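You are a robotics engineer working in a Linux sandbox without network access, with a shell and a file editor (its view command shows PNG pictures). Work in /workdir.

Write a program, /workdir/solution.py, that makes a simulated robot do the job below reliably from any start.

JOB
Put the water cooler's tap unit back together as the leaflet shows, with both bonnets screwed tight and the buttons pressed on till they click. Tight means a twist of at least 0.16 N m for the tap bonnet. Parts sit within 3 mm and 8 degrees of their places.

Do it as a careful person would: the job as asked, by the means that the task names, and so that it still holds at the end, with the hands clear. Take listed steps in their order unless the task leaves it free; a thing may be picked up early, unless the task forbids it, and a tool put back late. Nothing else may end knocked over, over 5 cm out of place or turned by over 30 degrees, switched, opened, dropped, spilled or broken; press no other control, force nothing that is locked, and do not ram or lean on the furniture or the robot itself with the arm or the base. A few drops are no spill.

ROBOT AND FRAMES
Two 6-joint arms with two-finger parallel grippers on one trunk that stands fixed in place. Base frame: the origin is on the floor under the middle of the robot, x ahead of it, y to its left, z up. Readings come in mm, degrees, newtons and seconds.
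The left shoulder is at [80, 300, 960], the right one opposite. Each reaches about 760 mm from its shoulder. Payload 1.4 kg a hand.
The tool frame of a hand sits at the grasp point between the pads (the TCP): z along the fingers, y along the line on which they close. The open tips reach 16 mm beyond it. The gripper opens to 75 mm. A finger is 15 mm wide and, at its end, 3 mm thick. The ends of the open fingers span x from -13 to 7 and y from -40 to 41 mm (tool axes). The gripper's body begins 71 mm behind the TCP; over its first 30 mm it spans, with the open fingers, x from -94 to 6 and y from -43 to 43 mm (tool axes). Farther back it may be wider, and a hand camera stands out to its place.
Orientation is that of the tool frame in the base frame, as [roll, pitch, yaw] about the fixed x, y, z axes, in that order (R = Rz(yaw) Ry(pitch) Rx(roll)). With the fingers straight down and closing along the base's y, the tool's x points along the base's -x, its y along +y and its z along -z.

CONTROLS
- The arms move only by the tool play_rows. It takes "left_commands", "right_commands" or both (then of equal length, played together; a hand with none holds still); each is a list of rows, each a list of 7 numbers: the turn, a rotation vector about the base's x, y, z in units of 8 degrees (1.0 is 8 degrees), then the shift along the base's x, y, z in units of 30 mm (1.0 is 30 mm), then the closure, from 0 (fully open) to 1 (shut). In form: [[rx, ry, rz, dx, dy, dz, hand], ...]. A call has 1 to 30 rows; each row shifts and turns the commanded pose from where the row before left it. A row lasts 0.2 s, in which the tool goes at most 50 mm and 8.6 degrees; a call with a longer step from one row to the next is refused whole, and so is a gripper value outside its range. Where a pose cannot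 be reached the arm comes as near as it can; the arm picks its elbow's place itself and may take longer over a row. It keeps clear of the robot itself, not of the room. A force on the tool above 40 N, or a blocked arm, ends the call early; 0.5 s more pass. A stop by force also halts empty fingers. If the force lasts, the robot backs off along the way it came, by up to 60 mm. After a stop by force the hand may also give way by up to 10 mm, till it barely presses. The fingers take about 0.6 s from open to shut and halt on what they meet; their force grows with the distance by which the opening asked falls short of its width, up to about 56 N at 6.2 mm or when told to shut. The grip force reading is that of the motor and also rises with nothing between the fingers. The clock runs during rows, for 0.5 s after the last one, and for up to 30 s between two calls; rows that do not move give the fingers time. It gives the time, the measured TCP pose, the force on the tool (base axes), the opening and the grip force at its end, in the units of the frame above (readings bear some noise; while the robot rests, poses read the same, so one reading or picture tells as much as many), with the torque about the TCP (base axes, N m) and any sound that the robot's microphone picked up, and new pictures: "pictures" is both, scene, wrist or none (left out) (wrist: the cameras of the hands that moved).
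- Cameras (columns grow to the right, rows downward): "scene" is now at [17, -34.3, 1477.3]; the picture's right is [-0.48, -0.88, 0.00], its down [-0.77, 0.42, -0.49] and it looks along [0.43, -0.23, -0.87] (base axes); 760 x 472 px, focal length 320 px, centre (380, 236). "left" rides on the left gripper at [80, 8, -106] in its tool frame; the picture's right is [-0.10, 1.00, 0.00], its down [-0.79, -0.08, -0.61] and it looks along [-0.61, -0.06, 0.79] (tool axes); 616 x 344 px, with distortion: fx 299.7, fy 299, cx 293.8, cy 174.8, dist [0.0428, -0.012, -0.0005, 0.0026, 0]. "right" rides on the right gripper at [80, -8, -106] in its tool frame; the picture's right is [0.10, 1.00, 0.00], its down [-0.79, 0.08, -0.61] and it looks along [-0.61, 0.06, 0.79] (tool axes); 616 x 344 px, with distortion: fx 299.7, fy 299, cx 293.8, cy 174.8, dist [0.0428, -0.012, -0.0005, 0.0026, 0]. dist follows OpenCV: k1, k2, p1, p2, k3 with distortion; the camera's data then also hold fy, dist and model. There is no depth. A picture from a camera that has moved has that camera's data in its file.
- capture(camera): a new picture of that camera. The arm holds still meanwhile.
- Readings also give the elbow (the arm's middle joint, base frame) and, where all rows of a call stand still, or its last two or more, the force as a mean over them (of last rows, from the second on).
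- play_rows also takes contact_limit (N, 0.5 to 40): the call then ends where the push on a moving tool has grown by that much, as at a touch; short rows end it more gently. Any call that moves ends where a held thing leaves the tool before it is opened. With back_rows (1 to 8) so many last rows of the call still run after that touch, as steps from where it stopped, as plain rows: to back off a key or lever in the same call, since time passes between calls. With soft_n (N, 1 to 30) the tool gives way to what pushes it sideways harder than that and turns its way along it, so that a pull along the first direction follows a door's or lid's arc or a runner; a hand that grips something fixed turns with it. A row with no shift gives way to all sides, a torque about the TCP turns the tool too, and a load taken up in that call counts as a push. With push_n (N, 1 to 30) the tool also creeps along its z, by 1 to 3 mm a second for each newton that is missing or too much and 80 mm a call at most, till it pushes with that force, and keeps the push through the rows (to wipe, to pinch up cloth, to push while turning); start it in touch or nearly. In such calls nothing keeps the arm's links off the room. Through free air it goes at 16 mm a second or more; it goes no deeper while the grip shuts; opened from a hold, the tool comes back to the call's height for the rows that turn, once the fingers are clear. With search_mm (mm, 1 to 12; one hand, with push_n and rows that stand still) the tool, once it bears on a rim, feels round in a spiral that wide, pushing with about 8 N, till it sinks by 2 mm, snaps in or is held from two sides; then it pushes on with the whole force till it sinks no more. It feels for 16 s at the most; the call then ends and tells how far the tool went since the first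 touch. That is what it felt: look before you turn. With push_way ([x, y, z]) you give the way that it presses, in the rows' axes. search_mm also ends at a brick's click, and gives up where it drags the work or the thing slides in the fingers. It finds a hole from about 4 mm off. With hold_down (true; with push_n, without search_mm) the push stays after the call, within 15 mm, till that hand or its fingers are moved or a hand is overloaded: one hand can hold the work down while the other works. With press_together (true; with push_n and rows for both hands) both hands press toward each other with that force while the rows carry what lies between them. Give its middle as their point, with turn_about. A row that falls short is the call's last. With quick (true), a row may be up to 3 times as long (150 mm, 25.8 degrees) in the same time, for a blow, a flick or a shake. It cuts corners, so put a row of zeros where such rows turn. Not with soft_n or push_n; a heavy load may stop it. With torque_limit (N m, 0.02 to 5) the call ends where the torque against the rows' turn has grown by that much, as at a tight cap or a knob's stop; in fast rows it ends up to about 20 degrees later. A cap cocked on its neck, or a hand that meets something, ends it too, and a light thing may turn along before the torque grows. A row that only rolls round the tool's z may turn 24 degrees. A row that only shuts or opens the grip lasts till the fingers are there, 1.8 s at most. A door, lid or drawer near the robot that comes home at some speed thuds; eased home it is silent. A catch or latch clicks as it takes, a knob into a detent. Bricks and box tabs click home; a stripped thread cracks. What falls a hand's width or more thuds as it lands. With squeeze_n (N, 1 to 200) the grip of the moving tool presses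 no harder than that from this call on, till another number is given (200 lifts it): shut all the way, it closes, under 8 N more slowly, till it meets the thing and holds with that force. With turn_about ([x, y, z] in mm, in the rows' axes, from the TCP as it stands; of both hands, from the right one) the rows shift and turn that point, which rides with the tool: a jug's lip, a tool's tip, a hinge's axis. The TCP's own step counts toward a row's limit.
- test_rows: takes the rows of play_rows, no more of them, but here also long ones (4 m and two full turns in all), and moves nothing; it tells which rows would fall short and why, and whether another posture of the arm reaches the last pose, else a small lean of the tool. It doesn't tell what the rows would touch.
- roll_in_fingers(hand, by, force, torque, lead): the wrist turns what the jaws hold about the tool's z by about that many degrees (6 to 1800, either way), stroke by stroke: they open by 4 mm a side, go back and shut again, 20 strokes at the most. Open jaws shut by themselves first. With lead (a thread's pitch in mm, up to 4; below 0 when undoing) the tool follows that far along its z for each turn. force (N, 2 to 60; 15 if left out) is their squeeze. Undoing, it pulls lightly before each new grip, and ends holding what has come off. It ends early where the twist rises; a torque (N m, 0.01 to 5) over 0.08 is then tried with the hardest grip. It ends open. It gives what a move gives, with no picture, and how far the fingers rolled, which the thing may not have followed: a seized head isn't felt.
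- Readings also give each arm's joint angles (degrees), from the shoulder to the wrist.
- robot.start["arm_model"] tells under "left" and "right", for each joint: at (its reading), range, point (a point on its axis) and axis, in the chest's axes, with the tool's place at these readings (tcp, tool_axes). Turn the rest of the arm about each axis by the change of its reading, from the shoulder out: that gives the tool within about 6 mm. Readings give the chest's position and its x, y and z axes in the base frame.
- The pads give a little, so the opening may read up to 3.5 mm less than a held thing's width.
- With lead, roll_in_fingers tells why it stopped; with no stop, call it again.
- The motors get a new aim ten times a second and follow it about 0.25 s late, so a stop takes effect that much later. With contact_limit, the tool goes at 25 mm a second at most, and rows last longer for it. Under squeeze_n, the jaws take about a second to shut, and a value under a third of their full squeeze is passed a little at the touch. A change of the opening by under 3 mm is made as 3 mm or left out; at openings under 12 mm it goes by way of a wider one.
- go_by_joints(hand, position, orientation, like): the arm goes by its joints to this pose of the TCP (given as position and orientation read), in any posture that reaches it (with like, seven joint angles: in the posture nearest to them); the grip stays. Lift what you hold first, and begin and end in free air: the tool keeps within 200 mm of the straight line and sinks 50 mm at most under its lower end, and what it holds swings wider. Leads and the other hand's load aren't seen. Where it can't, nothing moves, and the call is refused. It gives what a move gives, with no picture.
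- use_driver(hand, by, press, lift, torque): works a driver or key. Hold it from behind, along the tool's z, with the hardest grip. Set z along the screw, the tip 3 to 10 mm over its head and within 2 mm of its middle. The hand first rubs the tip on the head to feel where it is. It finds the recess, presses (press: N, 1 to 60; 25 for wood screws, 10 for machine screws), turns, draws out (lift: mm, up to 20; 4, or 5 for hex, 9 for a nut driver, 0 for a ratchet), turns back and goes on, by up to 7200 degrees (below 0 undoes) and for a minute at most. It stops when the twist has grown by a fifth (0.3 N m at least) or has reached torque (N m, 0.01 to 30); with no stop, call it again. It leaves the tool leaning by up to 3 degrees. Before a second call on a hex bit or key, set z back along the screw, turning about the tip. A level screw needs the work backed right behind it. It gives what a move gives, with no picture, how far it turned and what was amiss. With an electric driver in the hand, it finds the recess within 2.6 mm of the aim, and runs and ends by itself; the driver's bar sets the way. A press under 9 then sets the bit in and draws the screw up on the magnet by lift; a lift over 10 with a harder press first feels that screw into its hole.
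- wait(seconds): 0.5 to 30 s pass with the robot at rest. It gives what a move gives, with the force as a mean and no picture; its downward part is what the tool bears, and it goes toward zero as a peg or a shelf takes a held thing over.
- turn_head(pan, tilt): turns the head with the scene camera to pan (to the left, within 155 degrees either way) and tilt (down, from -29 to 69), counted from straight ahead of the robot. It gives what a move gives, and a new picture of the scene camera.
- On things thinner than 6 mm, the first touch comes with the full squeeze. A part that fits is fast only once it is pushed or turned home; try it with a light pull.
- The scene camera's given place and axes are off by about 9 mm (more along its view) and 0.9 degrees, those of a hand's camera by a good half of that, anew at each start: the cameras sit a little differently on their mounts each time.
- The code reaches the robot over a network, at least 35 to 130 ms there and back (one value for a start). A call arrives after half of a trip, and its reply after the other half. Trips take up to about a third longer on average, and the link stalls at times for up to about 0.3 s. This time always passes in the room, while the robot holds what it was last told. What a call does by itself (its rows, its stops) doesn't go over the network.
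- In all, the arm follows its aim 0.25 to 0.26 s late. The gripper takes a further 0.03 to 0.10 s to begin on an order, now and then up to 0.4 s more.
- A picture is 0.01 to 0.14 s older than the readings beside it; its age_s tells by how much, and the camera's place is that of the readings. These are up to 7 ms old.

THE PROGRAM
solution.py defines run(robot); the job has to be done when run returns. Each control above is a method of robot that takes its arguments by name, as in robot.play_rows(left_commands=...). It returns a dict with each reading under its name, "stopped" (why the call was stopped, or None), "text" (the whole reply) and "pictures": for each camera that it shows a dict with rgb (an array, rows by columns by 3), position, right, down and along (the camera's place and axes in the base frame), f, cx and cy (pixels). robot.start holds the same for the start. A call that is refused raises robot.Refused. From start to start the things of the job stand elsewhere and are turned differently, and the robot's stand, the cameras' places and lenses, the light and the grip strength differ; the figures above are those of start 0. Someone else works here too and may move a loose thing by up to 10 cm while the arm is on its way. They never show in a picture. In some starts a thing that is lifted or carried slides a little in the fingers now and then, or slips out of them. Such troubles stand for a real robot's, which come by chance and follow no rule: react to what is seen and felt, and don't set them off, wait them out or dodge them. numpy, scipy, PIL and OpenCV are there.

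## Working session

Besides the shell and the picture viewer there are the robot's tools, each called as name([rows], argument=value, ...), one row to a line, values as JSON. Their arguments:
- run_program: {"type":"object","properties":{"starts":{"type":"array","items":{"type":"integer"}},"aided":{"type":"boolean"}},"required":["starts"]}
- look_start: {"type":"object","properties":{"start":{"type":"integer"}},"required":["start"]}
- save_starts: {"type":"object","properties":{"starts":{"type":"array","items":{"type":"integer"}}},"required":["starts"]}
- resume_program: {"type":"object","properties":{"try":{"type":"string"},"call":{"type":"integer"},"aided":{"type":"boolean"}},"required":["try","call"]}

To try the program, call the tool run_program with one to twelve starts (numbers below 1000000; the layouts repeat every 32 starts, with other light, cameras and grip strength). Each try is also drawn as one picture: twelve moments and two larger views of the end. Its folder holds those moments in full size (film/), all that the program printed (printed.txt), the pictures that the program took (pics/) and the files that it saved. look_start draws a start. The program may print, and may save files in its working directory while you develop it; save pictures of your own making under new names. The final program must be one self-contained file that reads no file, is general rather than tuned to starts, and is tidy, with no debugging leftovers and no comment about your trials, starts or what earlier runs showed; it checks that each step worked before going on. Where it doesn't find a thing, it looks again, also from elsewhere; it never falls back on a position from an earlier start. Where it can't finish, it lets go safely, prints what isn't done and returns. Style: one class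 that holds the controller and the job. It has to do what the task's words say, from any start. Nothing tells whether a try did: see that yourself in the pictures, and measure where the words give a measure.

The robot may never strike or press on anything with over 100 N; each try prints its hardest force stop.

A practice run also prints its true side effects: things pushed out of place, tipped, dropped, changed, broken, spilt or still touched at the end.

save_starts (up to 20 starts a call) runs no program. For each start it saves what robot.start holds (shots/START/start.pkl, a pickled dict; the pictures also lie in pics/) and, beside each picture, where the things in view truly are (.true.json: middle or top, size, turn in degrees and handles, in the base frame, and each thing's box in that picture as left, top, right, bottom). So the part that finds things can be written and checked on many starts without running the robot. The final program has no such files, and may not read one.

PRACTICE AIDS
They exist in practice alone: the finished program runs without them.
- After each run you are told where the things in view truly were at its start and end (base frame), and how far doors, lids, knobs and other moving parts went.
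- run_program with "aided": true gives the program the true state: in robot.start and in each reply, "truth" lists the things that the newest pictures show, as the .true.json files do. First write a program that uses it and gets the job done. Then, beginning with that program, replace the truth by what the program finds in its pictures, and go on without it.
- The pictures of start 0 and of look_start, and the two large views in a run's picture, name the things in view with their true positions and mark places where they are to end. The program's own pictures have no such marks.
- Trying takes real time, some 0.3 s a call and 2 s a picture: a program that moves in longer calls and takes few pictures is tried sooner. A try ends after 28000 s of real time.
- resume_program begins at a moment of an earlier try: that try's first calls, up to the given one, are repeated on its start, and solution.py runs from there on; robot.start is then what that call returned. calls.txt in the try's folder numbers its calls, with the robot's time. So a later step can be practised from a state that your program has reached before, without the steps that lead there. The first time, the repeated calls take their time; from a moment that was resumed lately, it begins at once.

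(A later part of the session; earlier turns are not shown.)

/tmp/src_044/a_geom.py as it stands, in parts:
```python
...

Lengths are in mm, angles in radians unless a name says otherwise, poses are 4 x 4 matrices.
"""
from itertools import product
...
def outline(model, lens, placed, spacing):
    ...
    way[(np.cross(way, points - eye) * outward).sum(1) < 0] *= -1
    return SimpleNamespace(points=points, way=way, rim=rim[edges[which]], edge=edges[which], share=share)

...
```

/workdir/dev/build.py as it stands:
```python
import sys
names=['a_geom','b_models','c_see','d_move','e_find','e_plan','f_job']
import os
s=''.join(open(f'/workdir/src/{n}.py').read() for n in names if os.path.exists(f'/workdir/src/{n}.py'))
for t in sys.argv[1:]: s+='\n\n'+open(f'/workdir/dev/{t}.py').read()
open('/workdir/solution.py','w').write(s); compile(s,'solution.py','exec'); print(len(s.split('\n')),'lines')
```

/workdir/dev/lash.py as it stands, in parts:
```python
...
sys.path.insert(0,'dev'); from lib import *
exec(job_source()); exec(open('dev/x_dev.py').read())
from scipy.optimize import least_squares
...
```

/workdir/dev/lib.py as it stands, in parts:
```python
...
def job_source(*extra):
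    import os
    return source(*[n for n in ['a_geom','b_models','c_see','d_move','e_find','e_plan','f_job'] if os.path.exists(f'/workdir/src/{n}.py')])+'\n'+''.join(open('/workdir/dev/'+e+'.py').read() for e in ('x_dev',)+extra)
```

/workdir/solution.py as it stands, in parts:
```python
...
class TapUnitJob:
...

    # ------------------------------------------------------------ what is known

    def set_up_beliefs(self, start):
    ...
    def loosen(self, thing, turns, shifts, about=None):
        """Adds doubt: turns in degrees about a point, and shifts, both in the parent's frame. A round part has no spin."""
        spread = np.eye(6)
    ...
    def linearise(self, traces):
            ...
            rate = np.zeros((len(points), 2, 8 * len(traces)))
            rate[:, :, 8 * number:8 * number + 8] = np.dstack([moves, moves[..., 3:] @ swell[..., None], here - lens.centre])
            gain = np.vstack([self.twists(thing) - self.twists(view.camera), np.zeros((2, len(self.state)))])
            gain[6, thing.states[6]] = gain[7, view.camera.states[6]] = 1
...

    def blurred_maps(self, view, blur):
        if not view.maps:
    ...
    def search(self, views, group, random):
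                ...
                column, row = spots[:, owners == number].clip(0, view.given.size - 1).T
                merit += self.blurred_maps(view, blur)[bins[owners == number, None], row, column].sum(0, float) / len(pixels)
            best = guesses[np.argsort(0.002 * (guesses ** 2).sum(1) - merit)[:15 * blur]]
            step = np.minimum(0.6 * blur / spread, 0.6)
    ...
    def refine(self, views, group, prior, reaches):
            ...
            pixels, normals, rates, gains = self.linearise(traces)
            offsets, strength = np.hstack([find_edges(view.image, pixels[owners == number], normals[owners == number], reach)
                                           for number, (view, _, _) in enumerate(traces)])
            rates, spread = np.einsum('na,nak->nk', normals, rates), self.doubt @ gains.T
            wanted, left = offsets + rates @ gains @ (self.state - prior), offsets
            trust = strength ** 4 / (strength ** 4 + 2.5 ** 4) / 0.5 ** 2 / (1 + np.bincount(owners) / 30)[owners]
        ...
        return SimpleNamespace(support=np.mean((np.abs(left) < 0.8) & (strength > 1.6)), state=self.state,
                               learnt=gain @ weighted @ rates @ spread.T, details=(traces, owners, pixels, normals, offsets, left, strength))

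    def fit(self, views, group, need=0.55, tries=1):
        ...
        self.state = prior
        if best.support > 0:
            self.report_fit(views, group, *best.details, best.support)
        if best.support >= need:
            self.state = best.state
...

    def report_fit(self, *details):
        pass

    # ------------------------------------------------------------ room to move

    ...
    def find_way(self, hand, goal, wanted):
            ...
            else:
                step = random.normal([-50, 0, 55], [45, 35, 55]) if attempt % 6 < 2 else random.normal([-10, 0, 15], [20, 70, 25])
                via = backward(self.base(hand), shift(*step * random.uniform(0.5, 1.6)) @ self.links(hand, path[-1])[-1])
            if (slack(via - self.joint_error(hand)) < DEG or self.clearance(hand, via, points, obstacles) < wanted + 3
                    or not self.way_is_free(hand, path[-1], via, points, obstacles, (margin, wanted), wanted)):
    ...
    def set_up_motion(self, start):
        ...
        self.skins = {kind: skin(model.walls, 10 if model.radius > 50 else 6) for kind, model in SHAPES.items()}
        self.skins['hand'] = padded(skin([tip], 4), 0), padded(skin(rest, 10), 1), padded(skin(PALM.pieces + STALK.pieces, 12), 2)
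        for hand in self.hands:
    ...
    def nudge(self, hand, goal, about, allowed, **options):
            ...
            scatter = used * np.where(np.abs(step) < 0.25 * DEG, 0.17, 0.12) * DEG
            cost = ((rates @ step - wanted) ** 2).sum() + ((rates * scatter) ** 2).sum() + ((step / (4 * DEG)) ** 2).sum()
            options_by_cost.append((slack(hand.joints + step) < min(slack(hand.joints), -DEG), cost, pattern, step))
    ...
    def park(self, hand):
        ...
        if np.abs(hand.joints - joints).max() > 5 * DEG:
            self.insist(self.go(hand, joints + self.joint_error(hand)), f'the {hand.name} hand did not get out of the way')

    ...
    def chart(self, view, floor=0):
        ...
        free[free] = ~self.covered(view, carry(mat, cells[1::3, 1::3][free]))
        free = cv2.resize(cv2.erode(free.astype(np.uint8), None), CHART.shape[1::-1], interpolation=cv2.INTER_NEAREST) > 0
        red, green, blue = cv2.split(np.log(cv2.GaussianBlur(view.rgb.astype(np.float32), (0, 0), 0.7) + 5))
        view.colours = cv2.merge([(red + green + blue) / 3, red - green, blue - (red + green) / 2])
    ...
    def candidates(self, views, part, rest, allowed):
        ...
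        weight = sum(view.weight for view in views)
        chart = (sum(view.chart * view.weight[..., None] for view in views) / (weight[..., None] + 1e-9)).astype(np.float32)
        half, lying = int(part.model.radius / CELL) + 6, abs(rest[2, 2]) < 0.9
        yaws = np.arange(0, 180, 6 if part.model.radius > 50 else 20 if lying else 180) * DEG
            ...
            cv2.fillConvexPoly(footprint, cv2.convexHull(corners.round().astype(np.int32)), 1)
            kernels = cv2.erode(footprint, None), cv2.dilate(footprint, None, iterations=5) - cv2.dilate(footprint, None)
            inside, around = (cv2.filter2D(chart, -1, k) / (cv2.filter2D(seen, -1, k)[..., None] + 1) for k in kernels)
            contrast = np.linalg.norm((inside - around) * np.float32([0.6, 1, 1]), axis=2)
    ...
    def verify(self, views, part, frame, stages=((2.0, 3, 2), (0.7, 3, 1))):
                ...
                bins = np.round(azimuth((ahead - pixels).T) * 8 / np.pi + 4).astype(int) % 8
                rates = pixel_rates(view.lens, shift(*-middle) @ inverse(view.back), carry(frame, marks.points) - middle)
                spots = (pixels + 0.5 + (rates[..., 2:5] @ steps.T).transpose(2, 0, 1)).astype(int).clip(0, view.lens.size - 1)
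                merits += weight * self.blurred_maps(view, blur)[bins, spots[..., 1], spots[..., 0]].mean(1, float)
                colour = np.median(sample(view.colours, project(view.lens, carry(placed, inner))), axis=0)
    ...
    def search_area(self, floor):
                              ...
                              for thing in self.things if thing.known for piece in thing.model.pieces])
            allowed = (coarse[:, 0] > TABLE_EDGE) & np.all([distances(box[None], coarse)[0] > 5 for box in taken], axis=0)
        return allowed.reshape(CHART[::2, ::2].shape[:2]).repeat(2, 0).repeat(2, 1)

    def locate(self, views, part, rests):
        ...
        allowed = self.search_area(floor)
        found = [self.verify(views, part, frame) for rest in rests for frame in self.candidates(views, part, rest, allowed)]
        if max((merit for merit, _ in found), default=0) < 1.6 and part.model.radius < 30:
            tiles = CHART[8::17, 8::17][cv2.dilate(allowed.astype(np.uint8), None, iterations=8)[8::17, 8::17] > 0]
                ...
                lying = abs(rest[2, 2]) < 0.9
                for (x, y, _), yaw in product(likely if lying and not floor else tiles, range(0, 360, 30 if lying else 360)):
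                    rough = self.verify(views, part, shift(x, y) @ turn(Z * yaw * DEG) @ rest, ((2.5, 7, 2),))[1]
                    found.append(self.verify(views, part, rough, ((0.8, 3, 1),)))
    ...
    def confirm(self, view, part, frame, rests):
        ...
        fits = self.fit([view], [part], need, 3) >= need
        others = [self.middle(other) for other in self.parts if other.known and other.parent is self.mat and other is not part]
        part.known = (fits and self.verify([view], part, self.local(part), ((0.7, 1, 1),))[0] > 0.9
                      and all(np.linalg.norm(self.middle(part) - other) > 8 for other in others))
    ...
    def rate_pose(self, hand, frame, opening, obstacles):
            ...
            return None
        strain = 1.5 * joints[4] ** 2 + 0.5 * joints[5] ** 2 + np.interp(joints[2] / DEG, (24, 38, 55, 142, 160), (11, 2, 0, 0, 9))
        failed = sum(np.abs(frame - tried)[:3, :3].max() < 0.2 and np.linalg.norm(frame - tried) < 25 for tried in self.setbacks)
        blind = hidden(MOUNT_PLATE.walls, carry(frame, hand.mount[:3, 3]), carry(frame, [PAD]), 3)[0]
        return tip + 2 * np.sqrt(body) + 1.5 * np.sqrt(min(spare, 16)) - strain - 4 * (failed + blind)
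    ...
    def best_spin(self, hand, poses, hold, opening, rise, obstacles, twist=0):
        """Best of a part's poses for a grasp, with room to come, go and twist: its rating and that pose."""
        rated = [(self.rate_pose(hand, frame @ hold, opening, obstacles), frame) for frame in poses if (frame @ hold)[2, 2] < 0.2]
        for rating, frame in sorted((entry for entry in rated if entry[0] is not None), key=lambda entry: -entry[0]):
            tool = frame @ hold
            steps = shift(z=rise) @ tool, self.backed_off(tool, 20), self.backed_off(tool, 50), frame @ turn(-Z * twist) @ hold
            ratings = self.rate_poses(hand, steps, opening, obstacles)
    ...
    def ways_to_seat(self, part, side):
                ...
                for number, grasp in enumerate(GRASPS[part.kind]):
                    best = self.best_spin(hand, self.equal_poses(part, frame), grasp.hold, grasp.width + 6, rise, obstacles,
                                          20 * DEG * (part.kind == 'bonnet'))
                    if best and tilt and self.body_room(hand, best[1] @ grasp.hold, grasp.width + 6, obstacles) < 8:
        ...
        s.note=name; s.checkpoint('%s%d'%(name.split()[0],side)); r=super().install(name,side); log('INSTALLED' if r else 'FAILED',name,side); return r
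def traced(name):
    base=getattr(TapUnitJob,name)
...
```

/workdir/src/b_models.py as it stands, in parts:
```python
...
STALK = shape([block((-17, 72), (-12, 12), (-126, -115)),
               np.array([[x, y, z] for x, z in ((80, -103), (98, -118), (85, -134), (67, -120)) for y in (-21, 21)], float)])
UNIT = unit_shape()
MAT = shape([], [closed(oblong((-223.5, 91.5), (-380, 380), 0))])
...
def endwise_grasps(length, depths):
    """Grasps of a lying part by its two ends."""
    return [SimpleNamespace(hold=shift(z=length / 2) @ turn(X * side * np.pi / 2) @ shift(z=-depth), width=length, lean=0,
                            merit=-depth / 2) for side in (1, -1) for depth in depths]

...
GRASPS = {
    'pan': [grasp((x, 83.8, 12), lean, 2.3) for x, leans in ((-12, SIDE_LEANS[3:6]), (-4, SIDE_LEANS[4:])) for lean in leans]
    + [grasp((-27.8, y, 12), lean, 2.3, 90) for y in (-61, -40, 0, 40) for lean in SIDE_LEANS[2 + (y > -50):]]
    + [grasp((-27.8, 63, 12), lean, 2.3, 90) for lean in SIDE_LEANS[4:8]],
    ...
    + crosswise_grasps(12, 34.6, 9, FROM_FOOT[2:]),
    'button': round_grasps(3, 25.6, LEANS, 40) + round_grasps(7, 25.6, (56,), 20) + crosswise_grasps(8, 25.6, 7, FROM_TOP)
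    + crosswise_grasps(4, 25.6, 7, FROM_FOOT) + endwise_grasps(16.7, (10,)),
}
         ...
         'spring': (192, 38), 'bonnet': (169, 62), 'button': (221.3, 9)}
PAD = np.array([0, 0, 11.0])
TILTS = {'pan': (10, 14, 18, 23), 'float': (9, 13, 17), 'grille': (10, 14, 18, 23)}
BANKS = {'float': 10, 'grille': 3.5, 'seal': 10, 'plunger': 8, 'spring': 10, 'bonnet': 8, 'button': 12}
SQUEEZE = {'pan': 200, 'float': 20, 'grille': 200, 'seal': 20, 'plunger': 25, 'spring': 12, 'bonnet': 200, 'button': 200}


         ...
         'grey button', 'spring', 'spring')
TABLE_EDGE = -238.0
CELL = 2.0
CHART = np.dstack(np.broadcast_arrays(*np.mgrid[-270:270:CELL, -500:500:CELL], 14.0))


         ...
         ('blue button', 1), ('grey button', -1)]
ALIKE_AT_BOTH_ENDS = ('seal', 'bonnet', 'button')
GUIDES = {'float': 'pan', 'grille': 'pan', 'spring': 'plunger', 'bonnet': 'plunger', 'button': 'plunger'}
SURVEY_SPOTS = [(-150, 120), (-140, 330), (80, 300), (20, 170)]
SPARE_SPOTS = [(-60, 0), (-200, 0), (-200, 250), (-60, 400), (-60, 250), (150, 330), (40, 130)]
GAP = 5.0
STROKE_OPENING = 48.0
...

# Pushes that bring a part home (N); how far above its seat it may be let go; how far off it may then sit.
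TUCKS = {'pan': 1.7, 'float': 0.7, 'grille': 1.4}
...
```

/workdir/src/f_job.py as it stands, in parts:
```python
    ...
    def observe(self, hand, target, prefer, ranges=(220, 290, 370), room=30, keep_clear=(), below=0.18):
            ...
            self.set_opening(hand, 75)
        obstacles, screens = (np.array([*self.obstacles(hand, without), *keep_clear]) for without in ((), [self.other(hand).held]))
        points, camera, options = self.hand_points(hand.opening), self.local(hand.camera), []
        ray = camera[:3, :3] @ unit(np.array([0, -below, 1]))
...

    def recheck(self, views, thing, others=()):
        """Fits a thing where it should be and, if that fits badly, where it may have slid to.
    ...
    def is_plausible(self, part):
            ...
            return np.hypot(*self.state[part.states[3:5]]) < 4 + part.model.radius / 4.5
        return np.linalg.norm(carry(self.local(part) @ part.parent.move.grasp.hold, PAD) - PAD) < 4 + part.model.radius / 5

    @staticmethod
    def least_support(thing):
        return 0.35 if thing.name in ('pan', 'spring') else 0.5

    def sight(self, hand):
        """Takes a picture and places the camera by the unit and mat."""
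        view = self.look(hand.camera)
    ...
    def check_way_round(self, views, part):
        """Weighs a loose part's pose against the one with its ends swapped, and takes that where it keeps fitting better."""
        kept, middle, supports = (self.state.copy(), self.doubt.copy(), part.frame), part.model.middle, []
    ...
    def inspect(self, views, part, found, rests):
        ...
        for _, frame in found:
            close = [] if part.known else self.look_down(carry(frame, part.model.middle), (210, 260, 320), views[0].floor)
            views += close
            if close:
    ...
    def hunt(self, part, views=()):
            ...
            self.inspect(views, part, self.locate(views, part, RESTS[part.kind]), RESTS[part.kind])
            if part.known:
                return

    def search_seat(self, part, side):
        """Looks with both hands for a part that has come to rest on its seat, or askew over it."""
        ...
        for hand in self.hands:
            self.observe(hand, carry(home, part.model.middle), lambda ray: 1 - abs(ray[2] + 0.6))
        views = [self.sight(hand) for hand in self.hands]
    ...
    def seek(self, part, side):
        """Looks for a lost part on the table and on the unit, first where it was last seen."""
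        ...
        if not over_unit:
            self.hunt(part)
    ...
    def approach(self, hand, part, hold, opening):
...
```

```bash
cd /workdir && cp -r src /tmp/src_045pre && python3 - <<'EOF'
import sys,re; sys.path.insert(0,'dev')
from ed import *
# ---- a_geom
s=open('src/a_geom.py').read()
m=re.search(r'def rays_of.*?\n\n\n',s,re.S); rays=m[0]
open('dev/rays_of.py','w').write(rays)
sub('a_geom',rays,'')
sub('a_geom',"return SimpleNamespace(points=points, way=way, rim=rim[edges[which]], edge=edges[which], share=share)","return SimpleNamespace(points=points, way=way)")
sub('a_geom','''Lengths are in mm, angles in radians unless a name says otherwise, poses are 4 x 4 matrices.
''','''Edge models of the unit and its parts are fitted to the pictures. One Kalman filter learns from those fits where
every thing is and how far the arms' readings are off, so that each grasp and each joining is steered by sight.

Lengths are in mm and poses are 4 x 4 matrices. Angles are in radians; tilts, leans and tolerances are in degrees.
''')
# ---- b_models
sub('b_models',"""               np.array([[x, y, z] for x, z in ((80, -103), (98, -118), (85, -134), (67, -120)) for y in (-21, 21)], float)])""",
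"""               np.array([[x, y, z] for x, z in ((80, -103), (98, -118), (85, -134), (67, -120))
                         for y in (-21, 21)], float)])""")
sub('b_models',"""shift(z=-depth), width=length, lean=0,
                            merit=-depth / 2) for side""","""shift(z=-depth),
                            width=length, lean=0, merit=-depth / 2) for side""")
sub('b_models',"""    'pan': [grasp((x, 83.8, 12), lean, 2.3) for x,""","""    'pan': [grasp((x, 83.8, 12), lean, 2.3)
            for x,""")
sub('b_models',"""(56,), 20) + crosswise_grasps(8, 25.6, 7, FROM_TOP)
    + crosswise""","""(56,), 20)
    + crosswise_grasps(8, 25.6, 7, FROM_TOP) + crosswise""")
sub('b_models',"""PAD = np.array([0, 0, 11.0])
TILTS = {'pan': (10, 14, 18, 23), 'float': (9, 13, 17), 'grille': (10, 14, 18, 23)}
BANKS =""","""# The middle of the pads in the tool's frame.
PAD = np.array([0, 0, 11.0])
# How far a part may be tilted on its way under the taps, how far the hand may bank to take it, and the grip (N).
TILTS = {'pan': (10, 14, 18, 23), 'float': (9, 13, 17), 'grille': (10, 14, 18, 23)}
BANKS =""")
sub('b_models',"'spring': 12, 'bonnet': 200, 'button': 200}","'spring': 12, 'bonnet': 200,\n           'button': 200}")
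s=open('src/b_models.py').read()
m=re.search(r"COLOURS = .*?0\.14\)\}\n",s,re.S)
sub('b_models',m[0],"""COLOURS = {'pan': (-1.12, 0.37, -0.15, 0.13), 'float': (-0.66, 1.6, -0.95, 0.3), 'grille': (0.28, 0.36, -0.18, 0.13),
           'seal': (-0.74, 0.97, -1.33, 0.28), 'plunger': (0.18, 0.38, -0.32, 0.14),
           'spring': (-0.18, 0.26, -0.11, 0.14), 'bonnet': (-0.88, 0.33, -0.14, 0.13),
           'blue button': (-0.24, -0.1, 0.58, 0.2), 'grey button': (0.24, 0.35, -0.16, 0.11)}
""")
sub('b_models',"""TABLE_EDGE = -238.0
""","""ALIKE_AT_BOTH_ENDS = ('seal', 'bonnet', 'button')

# In the mat's frame: the table's front edge, the cells that are searched, and the places to look at.
TABLE_EDGE = -238.0
""")
sub('b_models',"""ALIKE_AT_BOTH_ENDS = ('seal', 'bonnet', 'button')
GUIDES""","GUIDES")
spots="""SURVEY_SPOTS = [(-150, 120), (-140, 330), (80, 300), (20, 170)]
SPARE_SPOTS = [(-60, 0), (-200, 0), (-200, 250), (-60, 400), (-60, 250), (150, 330), (40, 130)]
"""
sub('b_models',spots,"# The fingers' room to either side of a part, their opening between strokes and for a drag, and a drag's leans.\n")
sub('b_models',"-500:500:CELL], 14.0))\n","-500:500:CELL], 14.0))\n"+spots)
sub('b_models',"GUIDES = {","# What each part rests on or slides over.\nGUIDES = {")
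s=open('src/b_models.py').read()
sub('b_models',s[s.index('# Pushes that bring'):],"""# A tray part enters so far behind, inward of and above its place, and is then drawn forward in steps.
ENTRIES = {'pan': (3, 3, 0), 'float': (0.8, 0, -1.7), 'grille': (0.9, 2.6, 1.2)}
TUCKS = {'pan': 1.7, 'float': 0.7, 'grille': 1.4}
# Height over its seat at which a part has entered, the offsets that feel for the way in, and the pushes after (N).
ENTERED = {'pan': 2.8, 'float': 1.6, 'grille': 3, 'seal': 10.6, 'plunger': 8, 'spring': 3, 'bonnet': 5.6, 'button': 4}
FEELS = [(0, 0), (-1.5, 0), (0, 1.3), (1.5, 0), (0, -1.3), (-3, 0), (-1.5, 1.8), (1.5, 1.8), (3, 0), (1.5, -1.8),
         (-1.5, -1.8), (0, 0)]
PRESSES = {'seal': (6, 10), 'plunger': (6,), 'bonnet': (4,), 'button': (7, 11, 14, 17)}
# How far above and behind its place a part may be let go, and how far off it may then sit (sideways, up, tilt).
HOME = {'pan': (3.5, 2), 'float': (2, 1.6), 'grille': (4, 3), 'seal': (3, 4), 'plunger': (3, 4), 'spring': (6, 6),
        'bonnet': (7.7, 4)}
SITS = {'pan': (2.8, 1.8, 3), 'float': (2.8, 1.6, 6), 'grille': (2.8, 1.8, 3), 'seal': (3, 3, 12), 'plunger': (3, 3, 8),
        'spring': (4, 4, 15), 'button': (3, 3, 9)}
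""")
# ---- c_see
sub('c_see','''"""Adds doubt: turns in degrees about a point, and shifts, both in the parent's frame. A round part has no spin."""''','''"""Adds doubt in the parent's frame: turns in degrees about a point, and shifts. A round part has no spin."""''')
sub('c_see',"""            rate[:, :, 8 * number:8 * number + 8] = np.dstack([moves, moves[..., 3:] @ swell[..., None], here - lens.centre])
""","""            own = [moves, moves[..., 3:] @ swell[..., None], here - lens.centre]
            rate[:, :, 8 * number:8 * number + 8] = np.dstack(own)
""")
sub('c_see',"""                merit += self.blurred_maps(view, blur)[bins[owners == number, None], row, column].sum(0, float) / len(pixels)
""","""                edges = self.blurred_maps(view, blur)[bins[owners == number, None], row, column]
                merit += edges.sum(0, float) / len(pixels)
""")
sub('c_see',"""    def blurred_maps(self, view, blur):""","""    @staticmethod
    def blurred_maps(view, blur):""")
sub('c_see',"""            offsets, strength = np.hstack([find_edges(view.image, pixels[owners == number], normals[owners == number], reach)
                                           for number, (view, _, _) in enumerate(traces)])
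""","""            offsets, strength = np.hstack([
                find_edges(view.image, pixels[owners == number], normals[owners == number], reach)
                for number, (view, _, _) in enumerate(traces)])
""")
sub('c_see',", details=(traces, owners, pixels, normals, offsets, left, strength))",")")
sub('c_see',"""        if best.support > 0:
            self.report_fit(views, group, *best.details, best.support)
""","")
sub('c_see',"""
    def report_fit(self, *details):
        pass
""","")
# ---- d_move
sub('d_move',"""                step = random.normal([-50, 0, 55], [45, 35, 55]) if attempt % 6 < 2 else random.normal([-10, 0, 15], [20, 70, 25])
                via = backward(self.base(hand), shift(*step * random.uniform(0.5, 1.6)) @ self.links(hand, path[-1])[-1])
""","""                mean, spread = ([-50, 0, 55], [45, 35, 55]) if attempt % 6 < 2 else ([-10, 0, 15], [20, 70, 25])
                step = random.normal(mean, spread) * random.uniform(0.5, 1.6)
                via = backward(self.base(hand), shift(*step) @ self.links(hand, path[-1])[-1])
""")
sub('d_move',"""padded(skin([tip], 4), 0), padded(skin(rest, 10), 1), padded(skin(PALM.pieces + STALK.pieces, 12), 2)""",
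"""(padded(skin([tip], 4), 0), padded(skin(rest, 10), 1),
                              padded(skin(PALM.pieces + STALK.pieces, 12), 2))""")
sub('d_move',"""cost = ((rates @ step - wanted) ** 2).sum() + ((rates * scatter) ** 2).sum() + ((step / (4 * DEG)) ** 2).sum()""",
"""cost = sum((term ** 2).sum() for term in (rates @ step - wanted, rates * scatter, step / (4 * DEG)))""")
sub('d_move',"""            self.insist(self.go(hand, joints + self.joint_error(hand)), f'the {hand.name} hand did not get out of the way')""",
"""            arrived = self.go(hand, joints + self.joint_error(hand))
            self.insist(arrived, f'the {hand.name} hand did not get out of the way')""")
# ---- e_find
sub('e_find',"""        free = cv2.resize(cv2.erode(free.astype(np.uint8), None), CHART.shape[1::-1], interpolation=cv2.INTER_NEAREST) > 0
""","""        free = cv2.erode(free.astype(np.uint8), None)
        free = cv2.resize(free, CHART.shape[1::-1], interpolation=cv2.INTER_NEAREST) > 0
""")
sub('e_find',"""        chart = (sum(view.chart * view.weight[..., None] for view in views) / (weight[..., None] + 1e-9)).astype(np.float32)
""","""        chart = sum(view.chart * view.weight[..., None] for view in views)
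        chart = (chart / (weight[..., None] + 1e-9)).astype(np.float32)
""")
sub('e_find',"""            kernels = cv2.erode(footprint, None), cv2.dilate(footprint, None, iterations=5) - cv2.dilate(footprint, None)
""","""            margin = cv2.dilate(footprint, None, iterations=5) - cv2.dilate(footprint, None)
            kernels = cv2.erode(footprint, None), margin
""")
sub('e_find',"""                rates = pixel_rates(view.lens, shift(*-middle) @ inverse(view.back), carry(frame, marks.points) - middle)
                spots = (pixels + 0.5 + (rates[..., 2:5] @ steps.T).transpose(2, 0, 1)).astype(int).clip(0, view.lens.size - 1)
""","""                camera = shift(*-middle) @ inverse(view.back)
                moves = pixel_rates(view.lens, camera, carry(frame, marks.points) - middle)[..., 2:5] @ steps.T
                spots = (pixels + 0.5 + moves.transpose(2, 0, 1)).astype(int).clip(0, view.lens.size - 1)
""")
sub('e_find',"""            allowed = (coarse[:, 0] > TABLE_EDGE) & np.all([distances(box[None], coarse)[0] > 5 for box in taken], axis=0)
""","""            free = np.all([distances(box[None], coarse)[0] > 5 for box in taken], axis=0)
            allowed = free & (coarse[:, 0] > TABLE_EDGE)
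""")
sub('e_find',"""frame) for rest in rests for frame in self.candidates""","""frame)
                 for rest in rests for frame in self.candidates""")
sub('e_find',"""                for (x, y, _), yaw in product(likely if lying and not floor else tiles, range(0, 360, 30 if lying else 360)):
""","""                spots = likely if lying and not floor else tiles
                for (x, y, _), yaw in product(spots, range(0, 360, 30 if lying else 360)):
""")
sub('e_find',"for other in self.parts if other.known and other.parent is self.mat","for other in self.parts\n                  if other.known and other.parent is self.mat")
# ---- e_plan
sub('e_plan',"""        strain = 1.5 * joints[4] ** 2 + 0.5 * joints[5] ** 2 + np.interp(joints[2] / DEG, (24, 38, 55, 142, 160), (11, 2, 0, 0, 9))
""","""        elbow = np.interp(joints[2] / DEG, (24, 38, 55, 142, 160), (11, 2, 0, 0, 9))
        strain = 1.5 * joints[4] ** 2 + 0.5 * joints[5] ** 2 + elbow
""")
sub('e_plan',"< 25 for tried in self.setbacks","< 25\n                     for tried in self.setbacks")
sub('e_plan',"obstacles), frame) for frame in poses if","obstacles), frame)\n                 for frame in poses if")
sub('e_plan',"steps = shift(z=rise) @ tool, self.backed_off(tool, 20), self.backed_off(tool, 50), frame @ turn(-Z * twist) @ hold",
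"steps = (shift(z=rise) @ tool, self.backed_off(tool, 20), self.backed_off(tool, 50),\n                     frame @ turn(-Z * twist) @ hold")
sub('e_plan',"""grasp.width + 6, rise, obstacles,
                                          20""","""grasp.width + 6, rise,
                                          obstacles, 20""")
# ---- f_job
sub('f_job',"*keep_clear]) for without in","*keep_clear])\n                              for without in")
sub('f_job',"""        return np.linalg.norm(carry(self.local(part) @ part.parent.move.grasp.hold, PAD) - PAD) < 4 + part.model.radius / 5
""","""        gripped = carry(self.local(part) @ part.parent.move.grasp.hold, PAD)
        return np.linalg.norm(gripped - PAD) < 4 + part.model.radius / 5
""")
sub('f_job','''"""Weighs a loose part's pose against the one with its ends swapped, and takes that where it keeps fitting better."""''','''"""Weighs a loose part's pose against the one with its ends swapped, and takes that if it gains the lead."""''')
sub('f_job',"""            close = [] if part.known else self.look_down(carry(frame, part.model.middle), (210, 260, 320), views[0].floor)
""","""            if part.known:
                return
            close = self.look_down(carry(frame, part.model.middle), (210, 260, 320), views[0].floor)
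""")
sub('f_job',"""        over_unit = self.bottom(part) > 11 and (np.abs(self.middle(part) - self.where(self.unit)[:3, 3])[:2] < (75, 120)).all()
""","""        off = np.abs(self.middle(part) - self.where(self.unit)[:3, 3])
        over_unit = self.bottom(part) > 11 and (off[:2] < (75, 120)).all()
""")
sub('f_job',"""            self.insist(not distance or self.glide(hand, goal(distance), contact_limit=15), f'the way to the {part.name} is blocked')
            self.settle(hand, goal(distance), PAD, (2, 2, 2, 1.5, 1.5, 1.5) if distance else (1.5, 1.5, 1.5, 0.8, 0.8, 0.8), 5)
""","""            free = not distance or self.glide(hand, goal(distance), contact_limit=15)
            self.insist(free, f'the way to the {part.name} is blocked')
            self.settle(hand, goal(distance), PAD, np.repeat((2, 1.5) if distance else (1.5, 0.8), 3), 5)
""")
sub('f_job',"""        move.aside = shift(*toe + [back, -move.end * inward, 0]) @ turn(move.end * np.array([-roll, 0, yaw]) * DEG) @ shift(*-toe)
""","""        swing = turn(move.end * np.array([-roll, 0, yaw]) * DEG)
        move.aside = shift(*toe + [back, -move.end * inward, 0]) @ swing @ shift(*-toe)
""")
sub('f_job','''"""Draws a tilted tray part forward under a light push till its low edge is at the rim, so that it falls in squarely."""''','''"""Draws a tilted tray part forward till its low edge is at the rim, so that it settles in squarely."""''')
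sub('f_job',"""            self.carry_on(move, self.glide(hand, shift(z=depth + 5 - self.height(move)) @ self.where(hand), learn=False))
""","""            raised = shift(z=depth + 5 - self.height(move)) @ self.where(hand)
            self.carry_on(move, self.glide(hand, raised, learn=False))
""")
sub('f_job',"""            if not (seen and self.sits(part, move.side)) and self.observe(hand, self.middle(part), lambda ray: 1 - abs(ray[2] + 0.6)):
""","""            if not (seen and self.sits(part, move.side)) and self.observe(hand, self.middle(part), self.slanting):
""")
sub('f_job',"self.observe(hand, carry(home, part.model.middle), lambda ray: 1 - abs(ray[2] + 0.6))","self.observe(hand, carry(home, part.model.middle), self.slanting)")
sub('f_job',"""    def recheck(self""","""    @staticmethod
    def slanting(ray):
        \"\"\"Rates lines of sight by how well they show both a seat's top and its side.\"\"\"
        return 1 - abs(ray[2] + 0.6)

    def recheck(self""")
s=open('src/f_job.py').read()
m=re.search(r"        while angle < 60 \* DEG and.*?\(0\.4, 0\.4, 2\)\)\n",s,re.S)
sub('f_job',m[0],"""        while angle < 60 * DEG:
            turned = axis @ turn(-Z * (angle + 10 * DEG)) @ inverse(axis) @ self.where(hand)
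            if not self.rate_pose(hand, turned, STROKE_OPENING, obstacles):
                break
            angle += 10 * DEG
        if angle:
            self.twist(hand, part, angle, 2, 0.2)
        started = self.where(self.unit) @ shift(z=7) @ seat('bonnet', move.side)
        self.release(move, self.unit, started, (1, 1, 0), (0.4, 0.4, 2))
""")
sub('f_job',"""            self.loosen(self.unit, (0, 0, 1.5 if jammed or tight else 0.3), (0.4, 0.4, 0), carry(self.local(self.unit), self.local(part)[:3, 3]))
""","""            tap = carry(self.local(self.unit), self.local(part)[:3, 3])
            self.loosen(self.unit, (0, 0, 1.5 if jammed or tight else 0.3), (0.4, 0.4, 0), tap)
""")
sub('f_job',"""            back = [backward(self.base(hand), tool(spin)) for spin in np.linspace(now, first, int(abs(first - now) / DEG / 6) + 2)[1:]]
""","""            spins = np.linspace(now, first, int(abs(first - now) / DEG / 6) + 2)[1:]
            back = [backward(self.base(hand), tool(spin)) for spin in spins]
""")
sub('f_job',"""        parts = [part for part in self.parts if part.name == name and not any(part is other for other in self.placed.values())]
""","""        parts = [part for part in self.parts if part.name == name and not self.is_placed(part)]
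""")
sub('f_job',"any(part is seated for seated in self.placed.values())","self.is_placed(part)")
sub('f_job',"""    def fetch(self""","""    def is_placed(self, part):
        return any(part is placed for placed in self.placed.values())

    def fetch(self""")
sub('f_job',"""        parts = [part for part in parts if part.parent is self.unit and part.known] or [part for part in parts if part.known]
""","""        parts = [part for part in parts if part.known]
        parts = [part for part in parts if part.parent is self.unit] or parts
""")
s=open('src/f_job.py').read()
init=re.search(r"    def __init__.*?set_up_motion\(robot.start\)\n\n",s,re.S)[0]
sub('f_job',init,'')
sub('c_see',"    # ------------------------------------------------------------ what is known\n",init+"    # ------------------------------------------------------------ what is known\n")
s=open('src/f_job.py').read()
sub('f_job',s[s.index('    def run(self):'):],'''    def run(self):
        for number, (name, side) in enumerate(STEPS):
            if not self.install(name, side):
                print('Not done:', ', '.join(name for name, _ in STEPS[number:]))
                break
        else:
            print('The tap unit is assembled.')
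        self.attempt(self.recover)
        for hand in self.hands:
            if hand.held:
                self.attempt(self.let_go, hand)
            self.attempt(self.park, hand)


def run(robot):
    TapUnitJob(robot).run()
''')
open('dev/hook.py','w').write('''def hook(s):
    for a,b in (("learnt=gain @ weighted @ rates @ spread.T)","learnt=gain @ weighted @ rates @ spread.T, details=(traces, owners, pixels, normals, offsets, left, strength))"),
        ("        if best.support >= need:\\n","        if best.support > 0 and hasattr(self,'report_fit'): self.report_fit(views, group, *best.details, best.support)\\n        if best.support >= need:\\n")):
        assert s.count(a)==1,a; s=s.replace(a,b)
    return s
''')
sub('dev/build',"for t in sys.argv[1:]:","sys.path.insert(0,'/workdir/dev'); from hook import hook\nif sys.argv[1:]: s=hook(s)\nfor t in sys.argv[1:]:")
sub('dev/lib',"    return source(*[n for n in ['a_geom','b_models','c_see','d_move','e_find','e_plan','f_job'] if os.path.exists(f'/workdir/src/{n}.py')])+","    from hook import hook\n    return hook(source('a_geom','b_models','c_see','d_move','e_find','e_plan','f_job'))+")
EOF
python3 dev/build.py; awk 'length>120 {print FNR": "$0}' solution.py; grep -n "assemble" dev/x_*.py; sed -n 262,292p src/f_job.py | head -5;  grep -n "def goal(self" -A22 src/f_job.py
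```

```text
dev/x_e1.py:3:    j=Dev(Wrap(robot)); guarded(j,lambda: j.assemble(STEPS[:3]))
dev/x_e5.py:27:        j.assemble([])
dev/x_e6.py:4:    guarded(j,lambda: j.assemble(STEPS[-2:]))
            part.misses.append(carry(self.local(part), part.model.middle))
            part.known = len(part.misses) < 2 or self.is_placed(part)
            self.insist(False, f'the fingers missed the {part.name}')

    def take(self, move):
315:    def goal(self, move, height):
316-        return shift(z=height) @ self.destination(move) @ inverse(self.local(move.part))
317-
318-    def foot(self, move):
319-        """The point of a held part that leads the way, in the tool's frame."""
320-        return carry(self.local(move.part), move.toe)
321-
322-    def height(self, move):
323-        return carry(self.where(move.part) - self.destination(move), move.toe)[2]
324-
325-    def release(self, move, parent, frame, turns, shifts):
326-        """Opens the fingers round a part that is then expected at frame, and draws back."""
327-        hand = move.hand
328-        self.put(move.part, parent, frame, turns, shifts)
329-        hand.held = None
330-        self.set_opening(hand, max(hand.opening, move.grasp.width) + 2 * GAP - 2)
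331-        self.withdraw(hand)
332-
333-    def withdraw(self, hand):
334-        if not self.glide(hand, self.backed_off(self.where(hand), 50)):
335-            self.get_clear(hand)
336-
337-    def lay_down(self, move):Traceback (most recent call last):
  File "/workdir/dev/build.py", line 8, in <module>
    open('/workdir/solution.py','w').write(s); compile(s,'solution.py','exec'); print(len(s.split('\n')),'lines')
                                               ~~~~~~~^^^^^^^^^^^^^^^^^^^^^^^^
  File "solution.py", line 1373
    steps = (shift(z=rise) @ tool, self.backed_off(tool, 20), self.backed_off(tool, 50),
            ^
SyntaxError: '(' was never closed
```

```bash
cd /workdir && export OMP_NUM_THREADS=1 OPENBLAS_NUM_THREADS=1; python3 - <<'EOF'
import sys,re; sys.path.insert(0,'dev')
from ed import *
sub('e_plan',"frame @ turn(-Z * twist) @ hold\n","frame @ turn(-Z * twist) @ hold)\n")
sub('dev/x_dev',"def traced(name):","""def _assemble(s,steps):
    keep=STEPS[:]; STEPS[:]=list(steps); TapUnitJob.run(s); STEPS[:]=keep
Dev.assemble=_assemble
def traced(name):""")
EOF
python3 dev/build.py; awk 'length>120 {print FNR": "$0}' solution.py; timeout 500 python3 dev/smoke.py 031_start71 | tail -3; python3 dev/build.py x_dev x_e4
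```

```text
2281 lines
locate 9 spring [(2.8, [381.0, -350.0, 749.0]), (2.0, [308.0, 2.0, 749.0])]
locate 9 spring [(2.0, [308.0, 2.0, 749.0]), (0.5, [162.0, 369.0, 749.0])]
346.264 MB 9.752735267
2447 lines
```

run_program(starts=[59,62,83], aided=true)

```text
start 59: the program ran to its end; ended at 2444 s after 1443 calls; force stops 0; side effects: none; picture: runs/045_start59/film.png
truly, at the start (base frame, mm): tap seal middle [284.0, 366.0, 751.0], turned -84.0 degrees; tap plunger middle [448.0, 206.0, 766.0], turned 45.0 degrees; tap spring middle [387.0, 214.0, 748.0], turned -153.0 degrees; tap seal middle [513.0, 213.0, 751.0], turned -15.0 degrees; tap plunger middle [538.0, -204.0, 766.0], turned -129.0 degrees; tap spring middle [443.0, -229.0, 748.0], turned -57.0 degrees; drip pan middle [288.0, 186.0, 752.0], turned -102.0 degrees; drip float middle [489.0, -254.0, 752.0], turned 43.0 degrees; drip grille middle [283.0, -75.0, 755.0], turned -93.0 degrees; tap bonnet middle [629.0, 364.0, 757.0], turned 122.0 degrees; blue tap button middle [247.0, 55.0, 748.0], turned 176.0 degrees; tap bonnet middle [468.0, -118.0, 757.0], turned -145.0 degrees; grey tap button middle [609.0, -311.0, 748.0], turned 38.0 degrees; cup tube middle [452.0, -465.0, 805.0], turned -90.0 degrees; cup tube middle [308.0, -465.0, 805.0], turned -90.0 degrees; cooler tap unit middle [460.0, 30.0, 829.0], turned -90.0 degrees
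truly, at the end (base frame, mm): tap plunger middle [443.0, -24.0, 944.0], turned -149.0 degrees; drip pan middle [440.0, 29.0, 764.0], turned -89.0 degrees; drip grille middle [439.0, 29.0, 775.0], turned -88.0 degrees; tap bonnet middle [442.0, -24.0, 932.0], turned 151.0 degrees; blue tap button middle [439.0, 80.0, 970.0], turned 124.0 degrees; tap bonnet middle [439.0, 80.0, 932.0], turned 179.0 degrees; grey tap button middle [443.0, -24.0, 970.0], turned 175.0 degrees; cup tube middle [308.0, -465.0, 805.0], turned -90.0 degrees; cup tube middle [452.0, -465.0, 805.0], turned -90.0 degrees; yellow plug middle [289.0, 527.0, 745.0], turned -90.0 degrees; yellow plug middle [289.0, 623.0, 745.0], turned -90.0 degrees; yellow lead middle [168.0, 575.0, 743.0]; green plug middle [287.0, 687.0, 745.0], turned -90.0 degrees; top plate middle [295.0, -750.0, 761.0], turned -90.0 degrees; cup collector base middle [460.0, -750.0, 824.0], turned -90.0 degrees; cup collector leaflet middle [644.0, -750.0, 973.0], turned -90.0 degrees
Trouble: the grille slipped out
Trouble: the seal slipped out
Trouble: the plunger slipped out
Trouble: the spring slipped out
Trouble: the bonnet lies the other way round
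Trouble: the bonnet has moved
Trouble: the bonnet slipped out
Trouble: the grey button slipped out
The tap unit is assembled.
calls 1443 cpu 178

start 62: the program ran to its end; ended at 2494 s after 1542 calls; force stops 0; side effects: none; picture: runs/045_start62/film.png
truly, at the start (base frame, mm): tap seal middle [460.0, 366.0, 751.0], turned -133.0 degrees; tap plunger middle [447.0, 8.0, 766.0], turned -128.0 degrees; tap spring middle [612.0, 233.0, 748.0], turned 34.0 degrees; tap seal middle [559.0, 171.0, 751.0], turned -54.0 degrees; tap plunger middle [431.0, -247.0, 766.0], turned -140.0 degrees; tap spring middle [415.0, 73.0, 748.0], turned 167.0 degrees; drip pan middle [386.0, 204.0, 752.0], turned -89.0 degrees; drip float middle [476.0, -214.0, 752.0], turned -91.0 degrees; drip grille middle [385.0, -75.0, 755.0], turned -90.0 degrees; tap bonnet middle [510.0, 286.0, 757.0], turned 101.0 degrees; blue tap button middle [592.0, 337.0, 748.0], turned 107.0 degrees; tap bonnet middle [520.0, -285.0, 757.0], turned 129.0 degrees; grey tap button middle [523.0, -364.0, 748.0], turned 6.0 degrees; cup tube middle [408.0, -465.0, 805.0], turned -90.0 degrees; cup tube middle [552.0, -465.0, 805.0], turned -90.0 degrees; cooler tap unit middle [560.0, 30.0, 829.0], turned -90.0 degrees
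truly, at the end (base frame, mm): tap plunger middle [538.0, 80.0, 943.0], turned -131.0 degrees; tap plunger middle [542.0, -24.0, 943.0], turned -111.0 degrees; drip pan middle [539.0, 28.0, 764.0], turned -88.0 degrees; drip grille middle [539.0, 29.0, 775.0], turned 92.0 degrees; tap bonnet middle [542.0, -24.0, 932.0], turned 76.0 degrees; blue tap button middle [538.0, 80.0, 970.0], turned 79.0 degrees; tap bonnet middle [538.0, 80.0, 932.0], turned -151.0 degrees; grey tap button middle [542.0, -24.0, 970.0], turned 87.0 degrees; cup tube middle [408.0, -465.0, 805.0], turned -90.0 degrees; yellow lead middle [268.0, 575.0, 743.0]; yellow plug middle [389.0, 527.0, 745.0], turned -90.0 degrees; yellow plug middle [389.0, 623.0, 745.0], turned -90.0 degrees; cup tube middle [552.0, -465.0, 805.0], turned -90.0 degrees; green plug middle [387.0, 687.0, 745.0], turned -90.0 degrees; top plate middle [395.0, -750.0, 761.0], turned -90.0 degrees
Trouble: the pan slipped out
Trouble: the seal slipped out
Trouble: the hand did not reach the seal
Trouble: the hand did not reach the seal
Trouble: the hand did not reach the plunger
Trouble: the plunger slipped out
Trouble: the spring slipped out
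Trouble: the spring sits askew
Trouble: the bonnet has moved
The tap unit is assembled.
calls 1542 cpu 149

start 83: the program ran to its end; ended at 3223 s after 2147 calls; force stops 0; side effects: none; picture: runs/045_start83/film.png
truly, at the start (base frame, mm): tap seal middle [281.0, 261.0, 751.0], turned 62.0 degrees; tap plunger middle [396.0, 195.0, 766.0], turned -128.0 degrees; tap spring middle [427.0, -149.0, 748.0], turned 22.0 degrees; tap seal middle [415.0, -362.0, 751.0], turned -81.0 degrees; tap plunger middle [410.0, -201.0, 747.0], turned -165.0 degrees; tap spring middle [327.0, -178.0, 748.0], turned -71.0 degrees; drip pan middle [242.0, 136.0, 752.0], turned -20.0 degrees; drip float middle [240.0, 3.0, 752.0], turned -60.0 degrees; drip grille middle [235.0, -125.0, 755.0], turned -90.0 degrees; tap bonnet middle [386.0, 316.0, 757.0], turned 65.0 degrees; blue tap button middle [411.0, 141.0, 748.0], turned -1.0 degrees; tap bonnet middle [324.0, -388.0, 757.0], turned -108.0 degrees; grey tap button middle [466.0, -241.0, 748.0], turned 126.0 degrees; cooler tap unit middle [410.0, -20.0, 829.0], turned -90.0 degrees; tap unit leaflet middle [594.0, -20.0, 973.0], turned -90.0 degrees
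truly, at the end (base frame, mm): tap plunger middle [391.0, 33.0, 943.0], turned -143.0 degrees; tap plunger middle [391.0, -70.0, 943.0], turned 121.0 degrees; drip pan middle [391.0, -19.0, 764.0], turned 91.0 degrees; drip grille middle [391.0, -19.0, 775.0], turned 91.0 degrees; tap bonnet middle [392.0, -71.0, 932.0], turned 178.0 degrees; blue tap button middle [391.0, 33.0, 970.0], turned -15.0 degrees; tap bonnet middle [390.0, 33.0, 932.0], turned -132.0 degrees; grey tap button middle [391.0, -70.0, 970.0], turned 152.0 degrees; cup tube middle [258.0, -515.0, 805.0], turned -90.0 degrees; cup tube middle [402.0, -515.0, 805.0], turned -90.0 degrees; yellow plug middle [239.0, 477.0, 745.0], turned -90.0 degrees; yellow plug middle [239.0, 573.0, 745.0], turned -90.0 degrees; green plug middle [236.0, 637.0, 745.0], turned -90.0 degrees; yellow lead middle [118.0, 525.0, 743.0]; top plate middle [245.0, -800.0, 761.0], turned -90.0 degrees; cup collector base middle [410.0, -800.0, 824.0], turned -90.0 degrees
Trouble: the pan slipped out
Trouble: the pan has moved
Trouble: the fingers missed the pan
Trouble: the pan has moved
Trouble: the hand did not reach the pan
Trouble: the pan did not go home
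Trouble: the float slipped out
Trouble: the spring slipped out
Trouble: the spring did not go home
Trouble: the spring did not go home
Trouble: the bonnet slipped out
Trouble: the blue button has moved
The tap unit is assembled.
calls 2147 cpu 252
```

```bash
cd /workdir; cat dev/lg.sh dev/sm.sh; grep -n "TROUBLE\|DROP\|INSTALLED\|PLAN" runs/045_start62/dev.txt | cut -c1-150 | sed -n 1,70p
```

```text
#!/bin/bash
# lg.sh RUN FROM TO : log lines between call numbers
awk -v a=$2 -v b=$3 '{ if (match($0,/#[0-9]+/)) n=substr($0,RSTART+1,RLENGTH-1)+0; if (n>=a && n<=b) print }' /workdir/runs/$1/dev.txt | sed -E 's/ +/ /g; s/\[ /[/g; s/ \]/]/g; s/ T\[[^]]*\]//; s/ op [0-9.]+//; s/(pan|float|grille|seal|plunger|spring|bonnet|button)@/@/' | cut -c1-${4:-150}
#!/bin/bash
# sm.sh RUN : summary
for d in /workdir/runs/$1*; do echo == $(basename $d) $(tail -1 $d/printed.txt); grep -E "${2:-TROUB|!#|travel|REFUS|NOTHOME|FAILED|Error}" $d/dev.txt | sed -E 's/CHECKPOINT/CK/; s/ +/ /g; s/ d\[.*//; s/rating //; s/ (pan|plunger)@unit.*//' | cut -c1-110; done
20: PLAN pan 0 right grasp 11 lean 20 rating 17.7 to [-1.4  0.  21.2] [-0.3 -0.   1. ] 1s
30:  DROP ('pan', 0) 6 of 64 [-140.1  161.3   93.9]
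32:  TROUBLE #64 the pan slipped out
36: PLAN pan 0 right grasp 17 lean 20 rating 17.7 to [-1.4  0.  21.2] [-0.3 -0.   1. ] 1s
62: INSTALLED pan 0
64: PLAN float 0 left grasp 6 lean 48 rating 18.2 to [-0.3 -0.  18.7] [-0.2  0.   1. ] 1s
95: INSTALLED float 0
97: PLAN grille None left grasp 23 lean 20 rating 23.8 to [-180.   80.    0.] [0. 0. 1.] 2s
112: PLAN grille 0 left grasp 30 lean -20 rating 14.7 to [-1.2  0.  38.8] [-0.3  0.   1. ] 1s
145: INSTALLED grille 0
147: PLAN seal 1 left grasp 5 lean 42 rating 22.5 to [  0.   52.1 166. ] [0. 0. 1.] 1s
155:  DROP ('seal', 1) 12 of 54 [-57.9 251.3 113.7]
156:  TROUBLE #307 the seal slipped out
160: PLAN seal 1 left grasp 5 lean 42 rating 22.5 to [  0.   52.1 166. ] [0. 0. 1.] 1s
189: INSTALLED seal 1
191: PLAN seal None left grasp 16 lean 140 rating 15.6 to [-160.   130.9    9.1] [-0. -1.  0.] 3s
205: PLAN seal -1 left grasp 7 lean 53 rating 16.1 to [  0.  -52.1 166. ] [0. 0. 1.] 0s
211:  TROUBLE #423 the hand did not reach the seal
212: PLAN seal -1 left grasp 7 lean 53 rating 11.5 to [  0.  -52.1 166. ] [0. 0. 1.] 0s
219:  TROUBLE #437 the hand did not reach the seal
220: PLAN seal -1 left grasp 11 lean 90 rating 16.0 to [  0.  -52.1 166. ] [0. 0. 1.] 3s
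242: INSTALLED seal -1
244: PLAN plunger 1 left grasp 5 lean 42 rating 24.3 to [  0.   52.1 177. ] [0. 0. 1.] 1s
252:  TROUBLE #496 the hand did not reach the plunger
253: PLAN plunger 1 left grasp 5 lean 42 rating 24.1 to [ -0.   52.1 177. ] [0. 0. 1.] 1s
284: INSTALLED plunger 1
286: PLAN plunger -1 right grasp 5 lean 42 rating 24.3 to [ -0.  -52.1 177. ] [0. 0. 1.] 1s
295:  DROP ('plunger', -1) 12 of 45 [ -65.1 -231.4  112.2]
297:  TROUBLE #591 the plunger slipped out
301: PLAN plunger -1 right grasp 5 lean 42 rating 24.3 to [  0.  -52.1 177. ] [0. 0. 1.] 1s
325: INSTALLED plunger -1
327: PLAN spring 1 left grasp 5 lean 42 rating 20.7 to [  0.   52.1 192. ] [0. 0. 1.] 1s
337:  DROP ('spring', 1) 4 of 37 [-122.6   37.2   79.2]
338:  TROUBLE #669 the spring slipped out
342: PLAN spring 1 left grasp 5 lean 42 rating 20.7 to [  0.   52.1 192. ] [0. 0. 1.] 1s
376: INSTALLED spring 1
378: PLAN spring -1 left grasp 5 lean 42 rating 20.6 to [  0.  -52.1 192. ] [0. 0. 1.] 0s
420:  TROUBLE #841 the spring sits askew
421: PLAN spring -1 left grasp 6 lean 48 rating 19.6 to [  0.  -52.1 192. ] [0. 0. 1.] 0s
452: INSTALLED spring -1
454: PLAN bonnet 1 left grasp 4 lean 80 rating 23.1 to [  0.   52.1 169. ] [0. 0. 1.] 1s
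457:  TROUBLE #925 the bonnet has moved
458: PLAN bonnet 1 right grasp 5 lean 90 rating 23.0 to [  0.   52.1 169. ] [0. 0. 1.] 1s
582: INSTALLED bonnet 1
584: PLAN bonnet -1 left grasp 4 lean 80 rating 23.0 to [  0.  -52.1 169. ] [0. 0. 1.] 1s
684: INSTALLED bonnet -1
686: PLAN blue button 1 left grasp 5 lean 42 rating 23.1 to [  0.   52.1 221.3] [0. 0. 1.] 1s
710: INSTALLED blue button 1
712: PLAN grey button -1 right grasp 6 lean 48 rating 21.5 to [ -0.  -52.1 221.3] [0. 0. 1.] 1s
737: INSTALLED grey button -1
```

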